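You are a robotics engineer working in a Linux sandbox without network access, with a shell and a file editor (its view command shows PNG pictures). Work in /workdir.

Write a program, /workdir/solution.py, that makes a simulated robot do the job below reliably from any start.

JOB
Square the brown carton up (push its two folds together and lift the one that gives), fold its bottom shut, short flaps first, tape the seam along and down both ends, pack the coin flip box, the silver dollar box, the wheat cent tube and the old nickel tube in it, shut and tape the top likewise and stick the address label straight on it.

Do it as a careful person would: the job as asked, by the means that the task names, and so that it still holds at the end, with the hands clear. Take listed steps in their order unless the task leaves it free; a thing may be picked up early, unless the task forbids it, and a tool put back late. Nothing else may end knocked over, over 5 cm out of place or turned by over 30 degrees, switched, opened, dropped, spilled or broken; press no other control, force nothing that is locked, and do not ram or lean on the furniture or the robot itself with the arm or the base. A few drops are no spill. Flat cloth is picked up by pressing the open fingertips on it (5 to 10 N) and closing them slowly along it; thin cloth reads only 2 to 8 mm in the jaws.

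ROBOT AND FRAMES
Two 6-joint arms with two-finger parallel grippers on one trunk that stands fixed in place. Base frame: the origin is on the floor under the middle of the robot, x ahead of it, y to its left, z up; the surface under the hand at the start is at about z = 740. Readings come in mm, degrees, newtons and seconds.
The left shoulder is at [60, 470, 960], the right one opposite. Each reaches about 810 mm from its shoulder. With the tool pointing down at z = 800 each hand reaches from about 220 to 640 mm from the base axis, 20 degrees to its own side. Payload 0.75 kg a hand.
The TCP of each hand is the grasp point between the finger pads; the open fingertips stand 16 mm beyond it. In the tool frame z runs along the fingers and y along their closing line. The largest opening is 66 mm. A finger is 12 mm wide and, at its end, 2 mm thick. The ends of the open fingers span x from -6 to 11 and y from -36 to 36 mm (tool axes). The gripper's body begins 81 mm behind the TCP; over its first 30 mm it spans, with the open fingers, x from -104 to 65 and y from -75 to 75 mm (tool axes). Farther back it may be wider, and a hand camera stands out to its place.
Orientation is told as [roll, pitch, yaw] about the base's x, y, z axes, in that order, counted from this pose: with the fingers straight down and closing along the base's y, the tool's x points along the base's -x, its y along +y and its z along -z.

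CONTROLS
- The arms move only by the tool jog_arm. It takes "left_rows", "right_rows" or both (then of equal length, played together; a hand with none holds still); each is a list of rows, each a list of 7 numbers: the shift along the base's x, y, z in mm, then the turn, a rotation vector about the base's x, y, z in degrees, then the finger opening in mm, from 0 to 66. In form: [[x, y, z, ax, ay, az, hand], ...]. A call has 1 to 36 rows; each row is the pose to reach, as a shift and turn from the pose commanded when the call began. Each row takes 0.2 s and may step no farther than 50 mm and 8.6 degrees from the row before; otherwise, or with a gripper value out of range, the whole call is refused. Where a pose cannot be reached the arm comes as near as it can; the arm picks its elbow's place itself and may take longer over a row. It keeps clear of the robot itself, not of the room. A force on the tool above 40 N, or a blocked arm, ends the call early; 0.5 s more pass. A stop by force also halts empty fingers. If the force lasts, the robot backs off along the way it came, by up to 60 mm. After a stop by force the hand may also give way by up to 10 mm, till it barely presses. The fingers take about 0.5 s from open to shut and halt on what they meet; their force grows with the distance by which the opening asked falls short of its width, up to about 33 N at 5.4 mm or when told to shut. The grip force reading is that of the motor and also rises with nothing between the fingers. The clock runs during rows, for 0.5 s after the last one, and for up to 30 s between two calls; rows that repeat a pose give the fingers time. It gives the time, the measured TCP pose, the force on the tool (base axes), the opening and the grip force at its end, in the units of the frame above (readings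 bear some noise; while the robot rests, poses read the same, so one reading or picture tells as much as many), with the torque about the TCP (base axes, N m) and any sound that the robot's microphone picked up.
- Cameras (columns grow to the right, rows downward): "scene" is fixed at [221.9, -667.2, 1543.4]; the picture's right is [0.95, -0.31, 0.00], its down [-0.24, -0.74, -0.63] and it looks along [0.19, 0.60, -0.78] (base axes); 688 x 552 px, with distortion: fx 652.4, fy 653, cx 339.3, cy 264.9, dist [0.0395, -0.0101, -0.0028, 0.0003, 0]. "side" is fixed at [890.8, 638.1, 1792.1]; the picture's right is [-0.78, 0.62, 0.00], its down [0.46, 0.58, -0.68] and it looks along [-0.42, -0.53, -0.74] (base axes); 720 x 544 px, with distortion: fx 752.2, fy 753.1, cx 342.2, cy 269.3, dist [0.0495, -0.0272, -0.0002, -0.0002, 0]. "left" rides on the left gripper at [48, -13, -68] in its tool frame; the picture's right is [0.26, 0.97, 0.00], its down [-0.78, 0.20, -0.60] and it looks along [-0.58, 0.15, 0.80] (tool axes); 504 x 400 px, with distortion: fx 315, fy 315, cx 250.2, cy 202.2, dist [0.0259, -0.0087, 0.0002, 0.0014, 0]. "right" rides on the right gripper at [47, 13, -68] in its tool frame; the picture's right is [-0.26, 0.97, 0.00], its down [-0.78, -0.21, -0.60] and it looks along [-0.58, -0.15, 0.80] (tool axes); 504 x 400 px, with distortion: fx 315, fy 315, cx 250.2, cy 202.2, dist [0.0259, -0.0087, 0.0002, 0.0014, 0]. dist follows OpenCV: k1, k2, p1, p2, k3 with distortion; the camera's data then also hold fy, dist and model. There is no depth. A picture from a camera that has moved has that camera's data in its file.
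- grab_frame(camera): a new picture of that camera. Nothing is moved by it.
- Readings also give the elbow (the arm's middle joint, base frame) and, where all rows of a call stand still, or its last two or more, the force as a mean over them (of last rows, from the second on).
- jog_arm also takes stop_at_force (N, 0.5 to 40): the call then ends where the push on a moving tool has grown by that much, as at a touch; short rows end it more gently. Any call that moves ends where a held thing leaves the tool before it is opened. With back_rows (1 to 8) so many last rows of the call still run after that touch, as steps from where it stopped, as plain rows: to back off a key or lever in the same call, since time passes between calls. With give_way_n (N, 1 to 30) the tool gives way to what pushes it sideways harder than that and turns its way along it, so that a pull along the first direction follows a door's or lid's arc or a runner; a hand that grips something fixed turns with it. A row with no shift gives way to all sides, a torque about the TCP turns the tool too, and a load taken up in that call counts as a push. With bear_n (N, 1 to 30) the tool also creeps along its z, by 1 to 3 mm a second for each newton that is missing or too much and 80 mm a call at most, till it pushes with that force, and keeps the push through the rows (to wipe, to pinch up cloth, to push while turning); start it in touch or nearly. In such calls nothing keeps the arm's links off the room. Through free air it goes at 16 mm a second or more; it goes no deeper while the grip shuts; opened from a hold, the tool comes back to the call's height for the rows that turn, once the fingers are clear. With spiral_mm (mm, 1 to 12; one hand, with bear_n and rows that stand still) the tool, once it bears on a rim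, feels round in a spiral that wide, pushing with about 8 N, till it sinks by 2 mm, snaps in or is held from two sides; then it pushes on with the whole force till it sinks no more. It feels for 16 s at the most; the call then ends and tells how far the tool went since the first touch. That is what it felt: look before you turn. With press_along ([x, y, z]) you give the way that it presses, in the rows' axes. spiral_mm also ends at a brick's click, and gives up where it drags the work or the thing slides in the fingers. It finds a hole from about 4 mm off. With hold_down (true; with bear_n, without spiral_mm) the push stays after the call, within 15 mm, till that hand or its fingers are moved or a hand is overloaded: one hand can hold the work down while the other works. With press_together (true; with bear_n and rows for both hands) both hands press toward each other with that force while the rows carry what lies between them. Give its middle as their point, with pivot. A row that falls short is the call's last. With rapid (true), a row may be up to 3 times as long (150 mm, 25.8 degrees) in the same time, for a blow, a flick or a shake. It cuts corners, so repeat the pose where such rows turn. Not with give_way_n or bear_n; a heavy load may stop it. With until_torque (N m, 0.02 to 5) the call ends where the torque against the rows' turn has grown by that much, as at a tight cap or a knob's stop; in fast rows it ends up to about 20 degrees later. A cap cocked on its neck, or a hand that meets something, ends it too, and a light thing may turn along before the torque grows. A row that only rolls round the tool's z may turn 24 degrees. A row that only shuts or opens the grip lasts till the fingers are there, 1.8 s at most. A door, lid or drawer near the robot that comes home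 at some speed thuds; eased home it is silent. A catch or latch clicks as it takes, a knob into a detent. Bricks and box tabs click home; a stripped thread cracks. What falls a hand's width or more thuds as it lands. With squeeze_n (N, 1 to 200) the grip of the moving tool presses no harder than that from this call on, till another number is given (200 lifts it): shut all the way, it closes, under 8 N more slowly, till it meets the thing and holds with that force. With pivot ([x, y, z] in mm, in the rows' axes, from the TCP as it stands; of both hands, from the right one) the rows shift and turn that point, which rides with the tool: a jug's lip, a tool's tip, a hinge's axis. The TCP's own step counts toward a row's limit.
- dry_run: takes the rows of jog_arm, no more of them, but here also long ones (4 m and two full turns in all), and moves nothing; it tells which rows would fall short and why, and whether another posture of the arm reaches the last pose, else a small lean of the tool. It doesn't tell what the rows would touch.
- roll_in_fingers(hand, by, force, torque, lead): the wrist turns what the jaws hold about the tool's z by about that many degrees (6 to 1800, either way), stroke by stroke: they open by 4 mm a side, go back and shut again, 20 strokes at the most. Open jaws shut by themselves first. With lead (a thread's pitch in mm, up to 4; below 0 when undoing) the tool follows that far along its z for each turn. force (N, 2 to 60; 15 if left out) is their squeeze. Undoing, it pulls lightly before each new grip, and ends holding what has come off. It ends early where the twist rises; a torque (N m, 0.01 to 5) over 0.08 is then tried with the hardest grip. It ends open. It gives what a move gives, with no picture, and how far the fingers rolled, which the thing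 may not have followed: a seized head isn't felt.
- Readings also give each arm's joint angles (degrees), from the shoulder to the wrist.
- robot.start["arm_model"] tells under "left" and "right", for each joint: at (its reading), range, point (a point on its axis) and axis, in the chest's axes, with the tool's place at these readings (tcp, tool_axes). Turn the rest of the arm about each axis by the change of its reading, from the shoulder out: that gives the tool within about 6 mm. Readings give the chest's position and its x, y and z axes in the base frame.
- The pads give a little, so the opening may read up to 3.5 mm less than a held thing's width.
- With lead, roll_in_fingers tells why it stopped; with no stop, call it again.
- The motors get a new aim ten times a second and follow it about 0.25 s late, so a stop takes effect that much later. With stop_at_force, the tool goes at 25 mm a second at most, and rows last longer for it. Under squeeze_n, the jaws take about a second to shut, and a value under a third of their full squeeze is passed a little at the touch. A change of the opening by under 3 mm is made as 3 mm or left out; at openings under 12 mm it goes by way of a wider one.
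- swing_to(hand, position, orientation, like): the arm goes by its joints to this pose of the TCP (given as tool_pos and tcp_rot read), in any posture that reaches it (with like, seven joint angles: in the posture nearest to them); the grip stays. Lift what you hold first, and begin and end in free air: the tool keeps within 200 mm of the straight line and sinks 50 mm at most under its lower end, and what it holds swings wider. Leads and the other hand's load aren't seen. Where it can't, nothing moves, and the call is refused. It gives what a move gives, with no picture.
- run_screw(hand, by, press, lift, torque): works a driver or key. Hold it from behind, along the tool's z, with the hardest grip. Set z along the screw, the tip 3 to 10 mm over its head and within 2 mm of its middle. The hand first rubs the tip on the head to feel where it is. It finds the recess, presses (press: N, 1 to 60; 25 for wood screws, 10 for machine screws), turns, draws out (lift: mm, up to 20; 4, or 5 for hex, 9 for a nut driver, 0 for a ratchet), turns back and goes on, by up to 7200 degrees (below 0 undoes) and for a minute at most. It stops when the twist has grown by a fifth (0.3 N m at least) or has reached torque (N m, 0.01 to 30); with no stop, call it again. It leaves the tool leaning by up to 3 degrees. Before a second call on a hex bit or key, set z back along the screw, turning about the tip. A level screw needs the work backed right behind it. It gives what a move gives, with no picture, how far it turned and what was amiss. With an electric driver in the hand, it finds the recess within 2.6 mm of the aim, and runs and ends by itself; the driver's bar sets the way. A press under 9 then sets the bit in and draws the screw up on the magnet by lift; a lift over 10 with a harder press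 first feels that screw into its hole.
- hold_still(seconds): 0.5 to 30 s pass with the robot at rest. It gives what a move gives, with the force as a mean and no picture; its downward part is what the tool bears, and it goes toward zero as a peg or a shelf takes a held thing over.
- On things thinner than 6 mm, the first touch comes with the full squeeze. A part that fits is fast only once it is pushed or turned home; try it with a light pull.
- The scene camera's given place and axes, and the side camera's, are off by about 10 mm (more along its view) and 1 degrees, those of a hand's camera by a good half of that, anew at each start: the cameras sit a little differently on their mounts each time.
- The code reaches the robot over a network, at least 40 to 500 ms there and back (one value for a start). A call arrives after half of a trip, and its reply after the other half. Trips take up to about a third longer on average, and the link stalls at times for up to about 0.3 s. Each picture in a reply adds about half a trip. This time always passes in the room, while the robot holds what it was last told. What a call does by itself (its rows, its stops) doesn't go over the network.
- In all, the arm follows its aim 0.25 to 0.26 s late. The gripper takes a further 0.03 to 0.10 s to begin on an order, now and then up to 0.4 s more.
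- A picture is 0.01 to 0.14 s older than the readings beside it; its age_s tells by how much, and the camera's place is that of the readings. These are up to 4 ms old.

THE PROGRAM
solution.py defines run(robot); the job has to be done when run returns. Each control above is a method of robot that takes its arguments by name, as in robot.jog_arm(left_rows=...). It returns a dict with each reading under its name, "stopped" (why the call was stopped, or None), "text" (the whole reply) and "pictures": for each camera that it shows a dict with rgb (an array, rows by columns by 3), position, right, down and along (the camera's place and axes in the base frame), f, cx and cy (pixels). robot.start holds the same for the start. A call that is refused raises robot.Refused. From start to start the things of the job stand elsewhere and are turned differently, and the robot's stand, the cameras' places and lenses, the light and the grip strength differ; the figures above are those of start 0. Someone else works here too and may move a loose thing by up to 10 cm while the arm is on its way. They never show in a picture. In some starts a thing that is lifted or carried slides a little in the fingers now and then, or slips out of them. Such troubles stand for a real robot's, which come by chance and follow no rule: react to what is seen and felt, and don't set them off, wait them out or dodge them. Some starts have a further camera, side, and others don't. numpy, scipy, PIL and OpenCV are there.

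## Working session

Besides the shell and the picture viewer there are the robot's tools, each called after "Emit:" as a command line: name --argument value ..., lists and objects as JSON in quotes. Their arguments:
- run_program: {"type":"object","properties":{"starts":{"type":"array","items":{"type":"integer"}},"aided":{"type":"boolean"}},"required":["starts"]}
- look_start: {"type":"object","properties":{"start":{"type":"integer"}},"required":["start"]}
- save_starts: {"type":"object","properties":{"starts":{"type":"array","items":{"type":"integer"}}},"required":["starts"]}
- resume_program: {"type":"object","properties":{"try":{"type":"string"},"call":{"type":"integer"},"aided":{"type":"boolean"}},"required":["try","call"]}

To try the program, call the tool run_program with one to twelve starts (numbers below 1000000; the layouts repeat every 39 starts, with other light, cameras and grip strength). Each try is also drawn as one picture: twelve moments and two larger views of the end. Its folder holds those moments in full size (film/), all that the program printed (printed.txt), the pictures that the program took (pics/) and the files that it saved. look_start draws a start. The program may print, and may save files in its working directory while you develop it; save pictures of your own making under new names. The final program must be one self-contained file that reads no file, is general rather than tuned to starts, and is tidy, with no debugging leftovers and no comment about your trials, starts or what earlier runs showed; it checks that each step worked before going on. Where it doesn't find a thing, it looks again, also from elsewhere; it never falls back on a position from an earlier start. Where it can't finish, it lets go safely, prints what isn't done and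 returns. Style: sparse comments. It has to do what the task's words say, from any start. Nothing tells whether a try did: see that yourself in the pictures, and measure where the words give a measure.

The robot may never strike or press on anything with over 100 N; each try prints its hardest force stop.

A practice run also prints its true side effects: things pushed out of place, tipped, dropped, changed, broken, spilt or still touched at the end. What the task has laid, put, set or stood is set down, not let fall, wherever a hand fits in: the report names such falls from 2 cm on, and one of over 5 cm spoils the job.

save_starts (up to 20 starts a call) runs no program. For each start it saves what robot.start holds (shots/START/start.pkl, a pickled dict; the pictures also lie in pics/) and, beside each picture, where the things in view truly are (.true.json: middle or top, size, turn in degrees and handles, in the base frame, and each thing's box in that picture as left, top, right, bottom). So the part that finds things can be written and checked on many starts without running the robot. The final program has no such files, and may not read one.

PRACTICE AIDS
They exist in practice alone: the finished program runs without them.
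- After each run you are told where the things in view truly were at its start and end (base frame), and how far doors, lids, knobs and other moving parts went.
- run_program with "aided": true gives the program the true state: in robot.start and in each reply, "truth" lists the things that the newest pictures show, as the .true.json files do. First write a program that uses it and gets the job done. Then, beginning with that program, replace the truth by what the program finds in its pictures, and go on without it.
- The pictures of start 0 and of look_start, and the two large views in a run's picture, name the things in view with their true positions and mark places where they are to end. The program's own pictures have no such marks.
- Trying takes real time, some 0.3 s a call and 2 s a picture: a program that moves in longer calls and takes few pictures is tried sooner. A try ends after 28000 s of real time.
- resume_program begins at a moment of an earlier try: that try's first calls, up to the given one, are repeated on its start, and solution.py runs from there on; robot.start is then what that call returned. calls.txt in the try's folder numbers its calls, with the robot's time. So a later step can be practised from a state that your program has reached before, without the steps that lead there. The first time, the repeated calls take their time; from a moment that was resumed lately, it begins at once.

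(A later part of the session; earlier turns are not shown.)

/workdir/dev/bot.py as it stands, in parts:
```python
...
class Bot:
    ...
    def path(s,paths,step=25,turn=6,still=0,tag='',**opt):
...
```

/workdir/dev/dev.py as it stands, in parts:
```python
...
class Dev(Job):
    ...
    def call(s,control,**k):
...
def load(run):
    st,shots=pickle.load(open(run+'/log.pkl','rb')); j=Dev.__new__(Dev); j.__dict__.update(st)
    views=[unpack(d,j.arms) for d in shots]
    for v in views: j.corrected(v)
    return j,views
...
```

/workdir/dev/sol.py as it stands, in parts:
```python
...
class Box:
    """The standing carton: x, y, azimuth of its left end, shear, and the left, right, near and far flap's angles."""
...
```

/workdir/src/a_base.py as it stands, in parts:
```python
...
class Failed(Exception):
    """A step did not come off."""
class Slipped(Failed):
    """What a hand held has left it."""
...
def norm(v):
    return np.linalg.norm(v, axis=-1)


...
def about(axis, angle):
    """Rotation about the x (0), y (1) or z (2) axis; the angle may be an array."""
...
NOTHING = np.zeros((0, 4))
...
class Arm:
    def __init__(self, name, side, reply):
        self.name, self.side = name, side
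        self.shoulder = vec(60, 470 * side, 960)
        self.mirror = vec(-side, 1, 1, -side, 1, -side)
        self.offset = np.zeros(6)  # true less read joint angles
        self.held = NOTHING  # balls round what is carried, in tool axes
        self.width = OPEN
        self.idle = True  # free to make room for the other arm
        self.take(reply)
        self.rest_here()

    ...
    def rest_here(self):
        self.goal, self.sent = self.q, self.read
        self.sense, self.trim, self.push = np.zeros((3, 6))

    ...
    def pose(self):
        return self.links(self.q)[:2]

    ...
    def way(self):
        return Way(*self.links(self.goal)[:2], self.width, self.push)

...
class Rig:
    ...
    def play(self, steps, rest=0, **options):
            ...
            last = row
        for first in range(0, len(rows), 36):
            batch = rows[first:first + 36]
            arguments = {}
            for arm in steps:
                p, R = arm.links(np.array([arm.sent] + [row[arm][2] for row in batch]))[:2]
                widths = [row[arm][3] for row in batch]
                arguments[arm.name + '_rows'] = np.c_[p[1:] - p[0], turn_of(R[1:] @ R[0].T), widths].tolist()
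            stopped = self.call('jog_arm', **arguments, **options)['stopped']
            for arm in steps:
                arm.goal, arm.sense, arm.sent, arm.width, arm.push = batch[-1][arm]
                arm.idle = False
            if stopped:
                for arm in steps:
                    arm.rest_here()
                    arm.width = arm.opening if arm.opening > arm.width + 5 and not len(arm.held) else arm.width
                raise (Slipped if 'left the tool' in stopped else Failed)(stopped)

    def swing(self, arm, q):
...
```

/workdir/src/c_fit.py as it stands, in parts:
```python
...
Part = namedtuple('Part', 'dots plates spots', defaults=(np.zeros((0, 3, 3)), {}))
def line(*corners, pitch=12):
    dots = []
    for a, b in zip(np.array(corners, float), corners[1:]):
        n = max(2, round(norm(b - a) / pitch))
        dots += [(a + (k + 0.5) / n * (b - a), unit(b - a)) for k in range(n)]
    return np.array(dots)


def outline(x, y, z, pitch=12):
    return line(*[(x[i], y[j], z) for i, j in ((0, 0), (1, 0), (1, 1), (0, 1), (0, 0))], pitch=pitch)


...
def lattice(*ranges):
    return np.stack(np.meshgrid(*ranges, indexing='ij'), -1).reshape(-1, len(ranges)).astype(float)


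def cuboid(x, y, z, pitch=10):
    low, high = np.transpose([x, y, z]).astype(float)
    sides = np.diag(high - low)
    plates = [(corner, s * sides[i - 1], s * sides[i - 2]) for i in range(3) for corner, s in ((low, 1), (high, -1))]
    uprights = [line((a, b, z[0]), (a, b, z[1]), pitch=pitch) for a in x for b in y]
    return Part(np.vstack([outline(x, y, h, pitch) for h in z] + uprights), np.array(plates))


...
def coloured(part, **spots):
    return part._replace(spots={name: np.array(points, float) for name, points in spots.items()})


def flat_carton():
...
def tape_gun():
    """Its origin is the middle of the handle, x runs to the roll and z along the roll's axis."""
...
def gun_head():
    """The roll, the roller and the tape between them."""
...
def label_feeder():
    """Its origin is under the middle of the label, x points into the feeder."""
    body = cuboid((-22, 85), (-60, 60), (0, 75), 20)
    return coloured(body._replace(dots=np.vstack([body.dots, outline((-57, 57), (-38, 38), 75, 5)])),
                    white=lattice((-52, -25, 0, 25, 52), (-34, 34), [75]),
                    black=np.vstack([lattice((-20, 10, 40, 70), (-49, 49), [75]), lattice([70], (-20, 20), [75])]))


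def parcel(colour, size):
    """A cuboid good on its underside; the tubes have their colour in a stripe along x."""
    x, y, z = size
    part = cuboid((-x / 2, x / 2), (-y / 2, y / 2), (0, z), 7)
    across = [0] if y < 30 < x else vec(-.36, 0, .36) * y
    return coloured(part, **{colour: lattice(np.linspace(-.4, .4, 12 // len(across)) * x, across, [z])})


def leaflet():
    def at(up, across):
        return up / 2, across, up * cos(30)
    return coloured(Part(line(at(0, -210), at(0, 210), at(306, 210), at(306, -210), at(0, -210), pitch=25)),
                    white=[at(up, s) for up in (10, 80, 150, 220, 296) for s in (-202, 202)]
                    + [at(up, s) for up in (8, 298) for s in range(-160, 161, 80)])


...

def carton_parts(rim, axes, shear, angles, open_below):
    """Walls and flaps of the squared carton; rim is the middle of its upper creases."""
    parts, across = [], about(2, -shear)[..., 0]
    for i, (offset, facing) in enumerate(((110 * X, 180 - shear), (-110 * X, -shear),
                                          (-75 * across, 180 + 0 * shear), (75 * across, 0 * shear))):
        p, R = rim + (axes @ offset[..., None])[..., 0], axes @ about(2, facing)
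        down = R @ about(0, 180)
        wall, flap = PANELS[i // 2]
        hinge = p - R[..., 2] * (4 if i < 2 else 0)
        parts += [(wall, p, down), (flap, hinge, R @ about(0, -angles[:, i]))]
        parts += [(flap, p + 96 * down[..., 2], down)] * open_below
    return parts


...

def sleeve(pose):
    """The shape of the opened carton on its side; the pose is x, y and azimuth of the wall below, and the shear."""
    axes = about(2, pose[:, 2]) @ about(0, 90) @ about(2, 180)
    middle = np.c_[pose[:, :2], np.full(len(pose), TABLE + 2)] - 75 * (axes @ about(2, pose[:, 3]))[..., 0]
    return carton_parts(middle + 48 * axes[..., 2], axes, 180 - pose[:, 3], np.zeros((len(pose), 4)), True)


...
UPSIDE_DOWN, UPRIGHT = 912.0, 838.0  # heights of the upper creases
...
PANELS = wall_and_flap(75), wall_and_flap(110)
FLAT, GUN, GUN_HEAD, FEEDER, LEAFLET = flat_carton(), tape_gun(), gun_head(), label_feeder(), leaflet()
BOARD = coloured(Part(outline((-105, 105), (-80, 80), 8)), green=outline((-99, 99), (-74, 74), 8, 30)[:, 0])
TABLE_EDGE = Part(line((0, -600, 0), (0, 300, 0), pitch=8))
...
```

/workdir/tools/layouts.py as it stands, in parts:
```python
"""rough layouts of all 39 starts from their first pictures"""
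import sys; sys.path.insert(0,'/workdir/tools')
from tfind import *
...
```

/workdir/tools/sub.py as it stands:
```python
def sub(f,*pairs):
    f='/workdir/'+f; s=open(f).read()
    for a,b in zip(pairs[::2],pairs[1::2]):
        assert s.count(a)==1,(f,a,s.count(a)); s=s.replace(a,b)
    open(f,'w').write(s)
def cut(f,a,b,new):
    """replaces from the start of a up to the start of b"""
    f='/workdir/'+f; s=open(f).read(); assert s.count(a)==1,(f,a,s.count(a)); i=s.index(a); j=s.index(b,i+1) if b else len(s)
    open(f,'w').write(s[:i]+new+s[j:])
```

View /workdir/v/a.jpg

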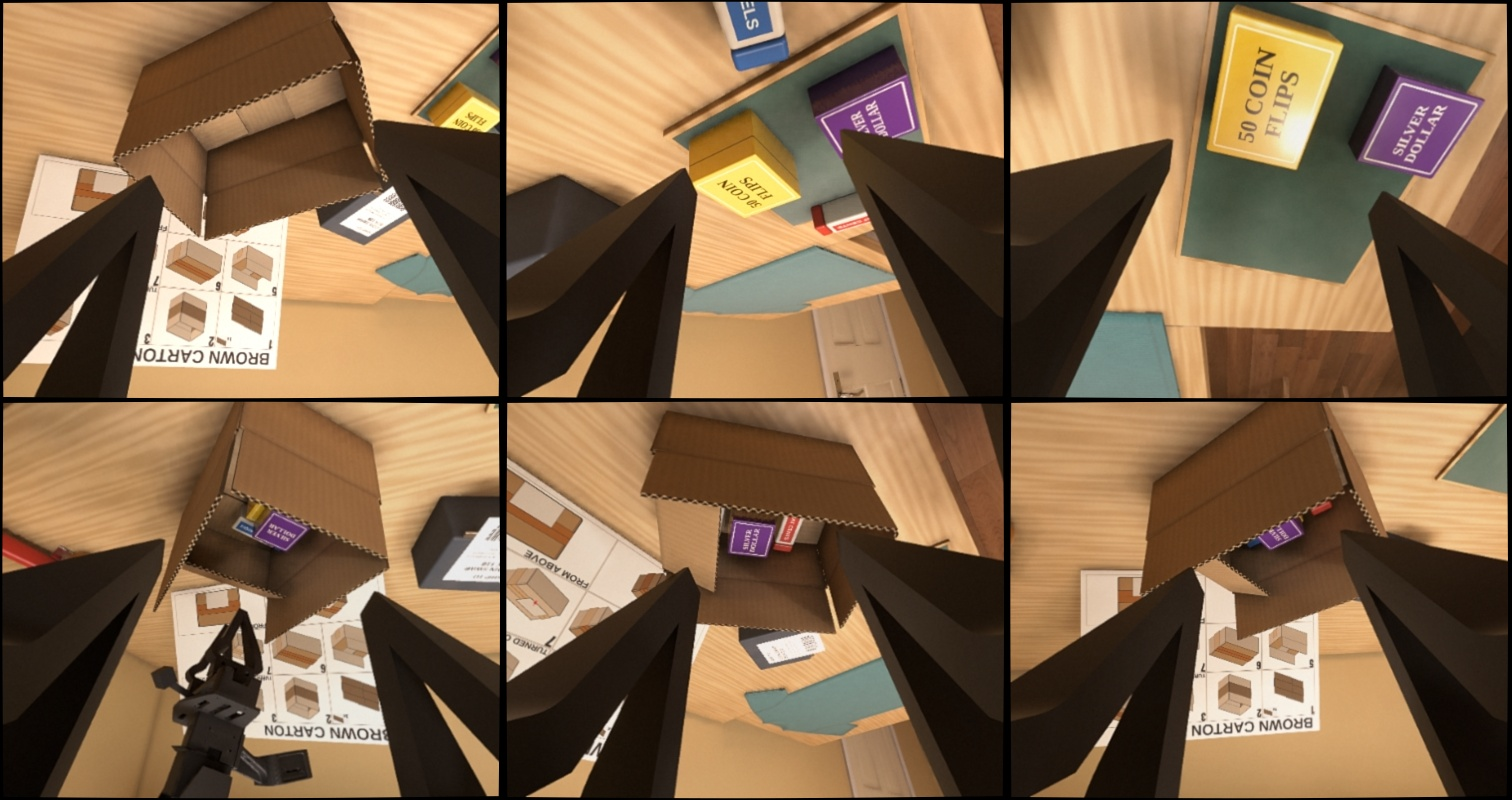

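```bash
cd /workdir; cp -r src /tmp/src_bak1; cat > /tmp/e.py <<'E'
import sys; sys.path.insert(0,'/workdir/tools')
from sub import *
# ---- base
sub('src/a_base.py',
"""        self.held = NOTHING  # balls round what is carried, in tool axes
""","""        self.held, self.grasped = NOTHING, 0  # balls round what is carried, in tool axes, and its width
""",
"""            stopped = self.call('jog_arm', **arguments, **options)['stopped']
            for arm in steps:
                arm.goal, arm.sense, arm.sent, arm.width, arm.push = batch[-1][arm]
                arm.idle = False
            if stopped:
                for arm in steps:
                    arm.rest_here()
                    arm.width = arm.opening if arm.opening > arm.width + 5 and not len(arm.held) else arm.width
                raise (Slipped if 'left the tool' in stopped else Failed)(stopped)
""","""            reply = self.call('jog_arm', **arguments, **options)
            for arm in steps:
                arm.goal, arm.sense, arm.sent, arm.width, arm.push = batch[-1][arm]
                arm.idle = False
            self.check(reply, list(steps))

    def check(self, reply, arms):
        \"\"\"Raises if a move was stopped or fell short, or if a hand has lost its load.\"\"\"
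        stopped = reply['stopped'] or ''
        short = 'out of reach' in reply['text'] and any(norm(arm.pose[0] - arm.way.p) > 15 for arm in arms)
        emptied = [arm for arm in arms if len(arm.held) and (arm.opening < arm.grasped / 2
                                                              or 'left the tool' in stopped and arm.name in stopped)]
        for arm in arms if stopped or short else ():
            arm.rest_here()
            if arm.opening > arm.width + 5 and not len(arm.held):
                arm.width = arm.opening
        for arm in emptied:
            arm.held = NOTHING
        if emptied:
            raise Slipped('the load has slipped out of the fingers')
        if stopped or short:
            raise Failed(stopped or 'the arm fell short of its way')
""")
# ---- shapes
cut('src/c_fit.py','def parcel(','def leaflet(','''def parcel(size, **spots):
    """A cuboid good; the spots on its top are given as shares of its length and width."""
    x, y, z = size
    return coloured(cuboid((-x / 2, x / 2), (-y / 2, y / 2), (0, z), 7),
                    **{colour: lattice(along, across, [1]) * size for colour, (along, across) in spots.items()})


def faces(colour, size):
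    """Sizes and parts of a good as it may lie, its usual way first; a tube has a coloured stripe and cap."""
    x, y, z = size
    if x > 3 * y:
        return [(size, parcel(size, **{colour: (np.linspace(-.4, .4, 12), [0])})),
                (size, parcel(size, white=(np.linspace(-.4, .25, 6), [0]), **{colour: ((.42, .46), (-.25, 0, .25))}))]
    spots = {colour: (np.linspace(-.4, .4, 4), (-.36, 0, .36))}
    return [(s, parcel(s, **spots)) for s in dict.fromkeys([(x, y, z), (x, z, y), (y, z, x)])]


''')
cut('src/c_fit.py','def carton_parts(','def sleeve(','''def taped_lid():
    edges = [line((-111, s, -30), (-111, s, 2), (111, s, 2), (111, s, -30), pitch=8) for s in (-24, 24)]
    return coloured(Part(np.vstack(edges), np.array([[(-110, -75, 0), (220, 0, 0), (0, 150, 0)]], float)),
                    orange=lattice(range(-90, 91, 30), (-16, 16), [2]))


def carton_parts(rim, axes, shear, angles, open_below):
    """Walls and flaps of the squared carton; rim is the middle of its upper creases. Without angles it is taped."""
    parts, across = [(LID, rim, axes)] * (angles is None), about(2, -shear)[..., 0]
    for i, (offset, facing) in enumerate(((110 * X, 180 - shear), (-110 * X, -shear),
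                                          (-75 * across, 180 + 0 * shear), (75 * across, 0 * shear))):
        p, R = rim + (axes @ offset[..., None])[..., 0], axes @ about(2, facing)
        down = R @ about(0, 180)
        wall, flap = PANELS[i // 2]
        parts += [(wall, p, down)] + [(flap, p + 96 * down[..., 2], down)] * open_below
        if angles is not None:
            parts.append((flap, p - R[..., 2] * (4 if i < 2 else 0), R @ about(0, -angles[:, i])))
    return parts


def standing(height, taped):
    """The shape of the carton with its upper creases at a height; its pose is that of a Box."""
    return lambda pose: carton_parts(np.c_[pose[:, :2], np.full(len(pose), height)], about(2, pose[:, 2]),
                                     pose[:, 3], None if taped else pose[:, 4:], height > UPRIGHT)


''')
sub('src/c_fit.py',"FLAT, GUN, GUN_HEAD, FEEDER, LEAFLET = flat_carton(), tape_gun(), gun_head(), label_feeder(), leaflet()\n",
"""FLAT, LID, GUN, GUN_HEAD, FEEDER, LEAFLET = flat_carton(), taped_lid(), tape_gun(), gun_head(), label_feeder(), leaflet()
LABEL = coloured(Part(outline((-57, 57), (-38, 38), 0, 6)), white=lattice((-52, -25, 0, 25, 52), (-34, 34), [0]))
""")
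E
python3 /tmp/e.py; grep -n "Sought\|SOUGHT" src/*.py tools/*.py dev/dev.py | cut -c1-150; sed -n 1,60p tools/tplan.py
```

```text
src/f_job.py:13:Sought = namedtuple('Sought', 'shape low high step least')
src/f_job.py:14:SOUGHT = {'table edge': Sought(lying(TABLE_EDGE), (100, 0, -8), (400, 0, 8), (4, 1, .5), 15),
src/f_job.py:15:          'leaflet': Sought(lying(LEAFLET), (480, -520, -40), (860, 150, 40), (12, 16, 4), 20),
src/f_job.py:16:          'carton': Sought(lying(FLAT), (280, -460, -140), (660, 60, -40), (10, 10, 4), 7),
src/f_job.py:17:          'gun': Sought(lying(GUN, 769), (180, -820, -70), (660, -250, 100), (14, 14, 10), 15),
src/f_job.py:18:          'feeder': Sought(lying(FEEDER), (400, -120, -70), (780, 420, 70), (10, 10, 10), 15),
src/f_job.py:19:          'board': Sought(lying(BOARD), (230, -80, 0), (600, 460, 172), (14, 14, 8), 10)}
src/f_job.py:21:    SOUGHT[good] = Sought(lying(parcel(colour, size)), (180, -180, 0, 745), (640, 500, 160, 745), (12, 12, 20, 4), 14)
src/f_job.py:61:            tops += [level(found.pose, height)] * int(found.match > SOUGHT[name].least)
src/f_job.py:66:        missing = [name for name in SOUGHT if not self.recognise(name, views)]
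src/f_job.py:83:        shape, low, high, step, _ = SOUGHT[name]
src/f_job.py:91:        if found.match < SOUGHT[name].least:
src/f_job.py:127:        sought = SOUGHT[name]
import sys; sys.path.insert(0,'/workdir/dev')
import os; os.chdir('/tmp')
from dev import *
L=pickle.load(open('/workdir/dev/layouts.pkl','rb'))
def planner(s):
    p=Planner(Fake(s)); o=L[s]
    for k,v in o.items():
        if k=='carton': v=np.r_[(level(v)+75*heading(v[2]))[:2],v[2]]
        p.put('table edge' if k=='edge' else k,np.r_[v,GOODS[k][1]] if k in GOODS else v)
    return p
if __name__=='__main__':
  for s in map(int,sys.argv[1:]) if sys.argv[1:] else range(39):
    p=planner(s); t=time.time(); w,e=p.work_place(); t1=time.time()-t; to,e2=p.squaring_place(p.places['carton'],w); t2=time.time()-t-t1
    hi,lo=upright_flaps(w,UPSIDE_DOWN),upright_flaps(w,UPRIGHT); f=lambda g:''.join(str(int(np.clip(x*10,0,9))) if x>=0 else '-' for x in g)
    print(s,w,f(p.closing_eases(hi)),f(p.flipping_eases(hi)),f(p.closing_eases(lo)),p.labelling(lo)[0],'| slide',(to-p.places['carton'])[:2],'yaw',to[2],'%.2f'%e2,np.array(p.squaring(to)[0])-(to[2],0),'%.2f'%p.squaring(to)[1],'%d %.2f'%p.standing_up(np.r_[(level(to)-75*heading(to[2]))[:2],to[2],88],w),'t %.0f %.0f'%(t1,t2),flush=True)
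```

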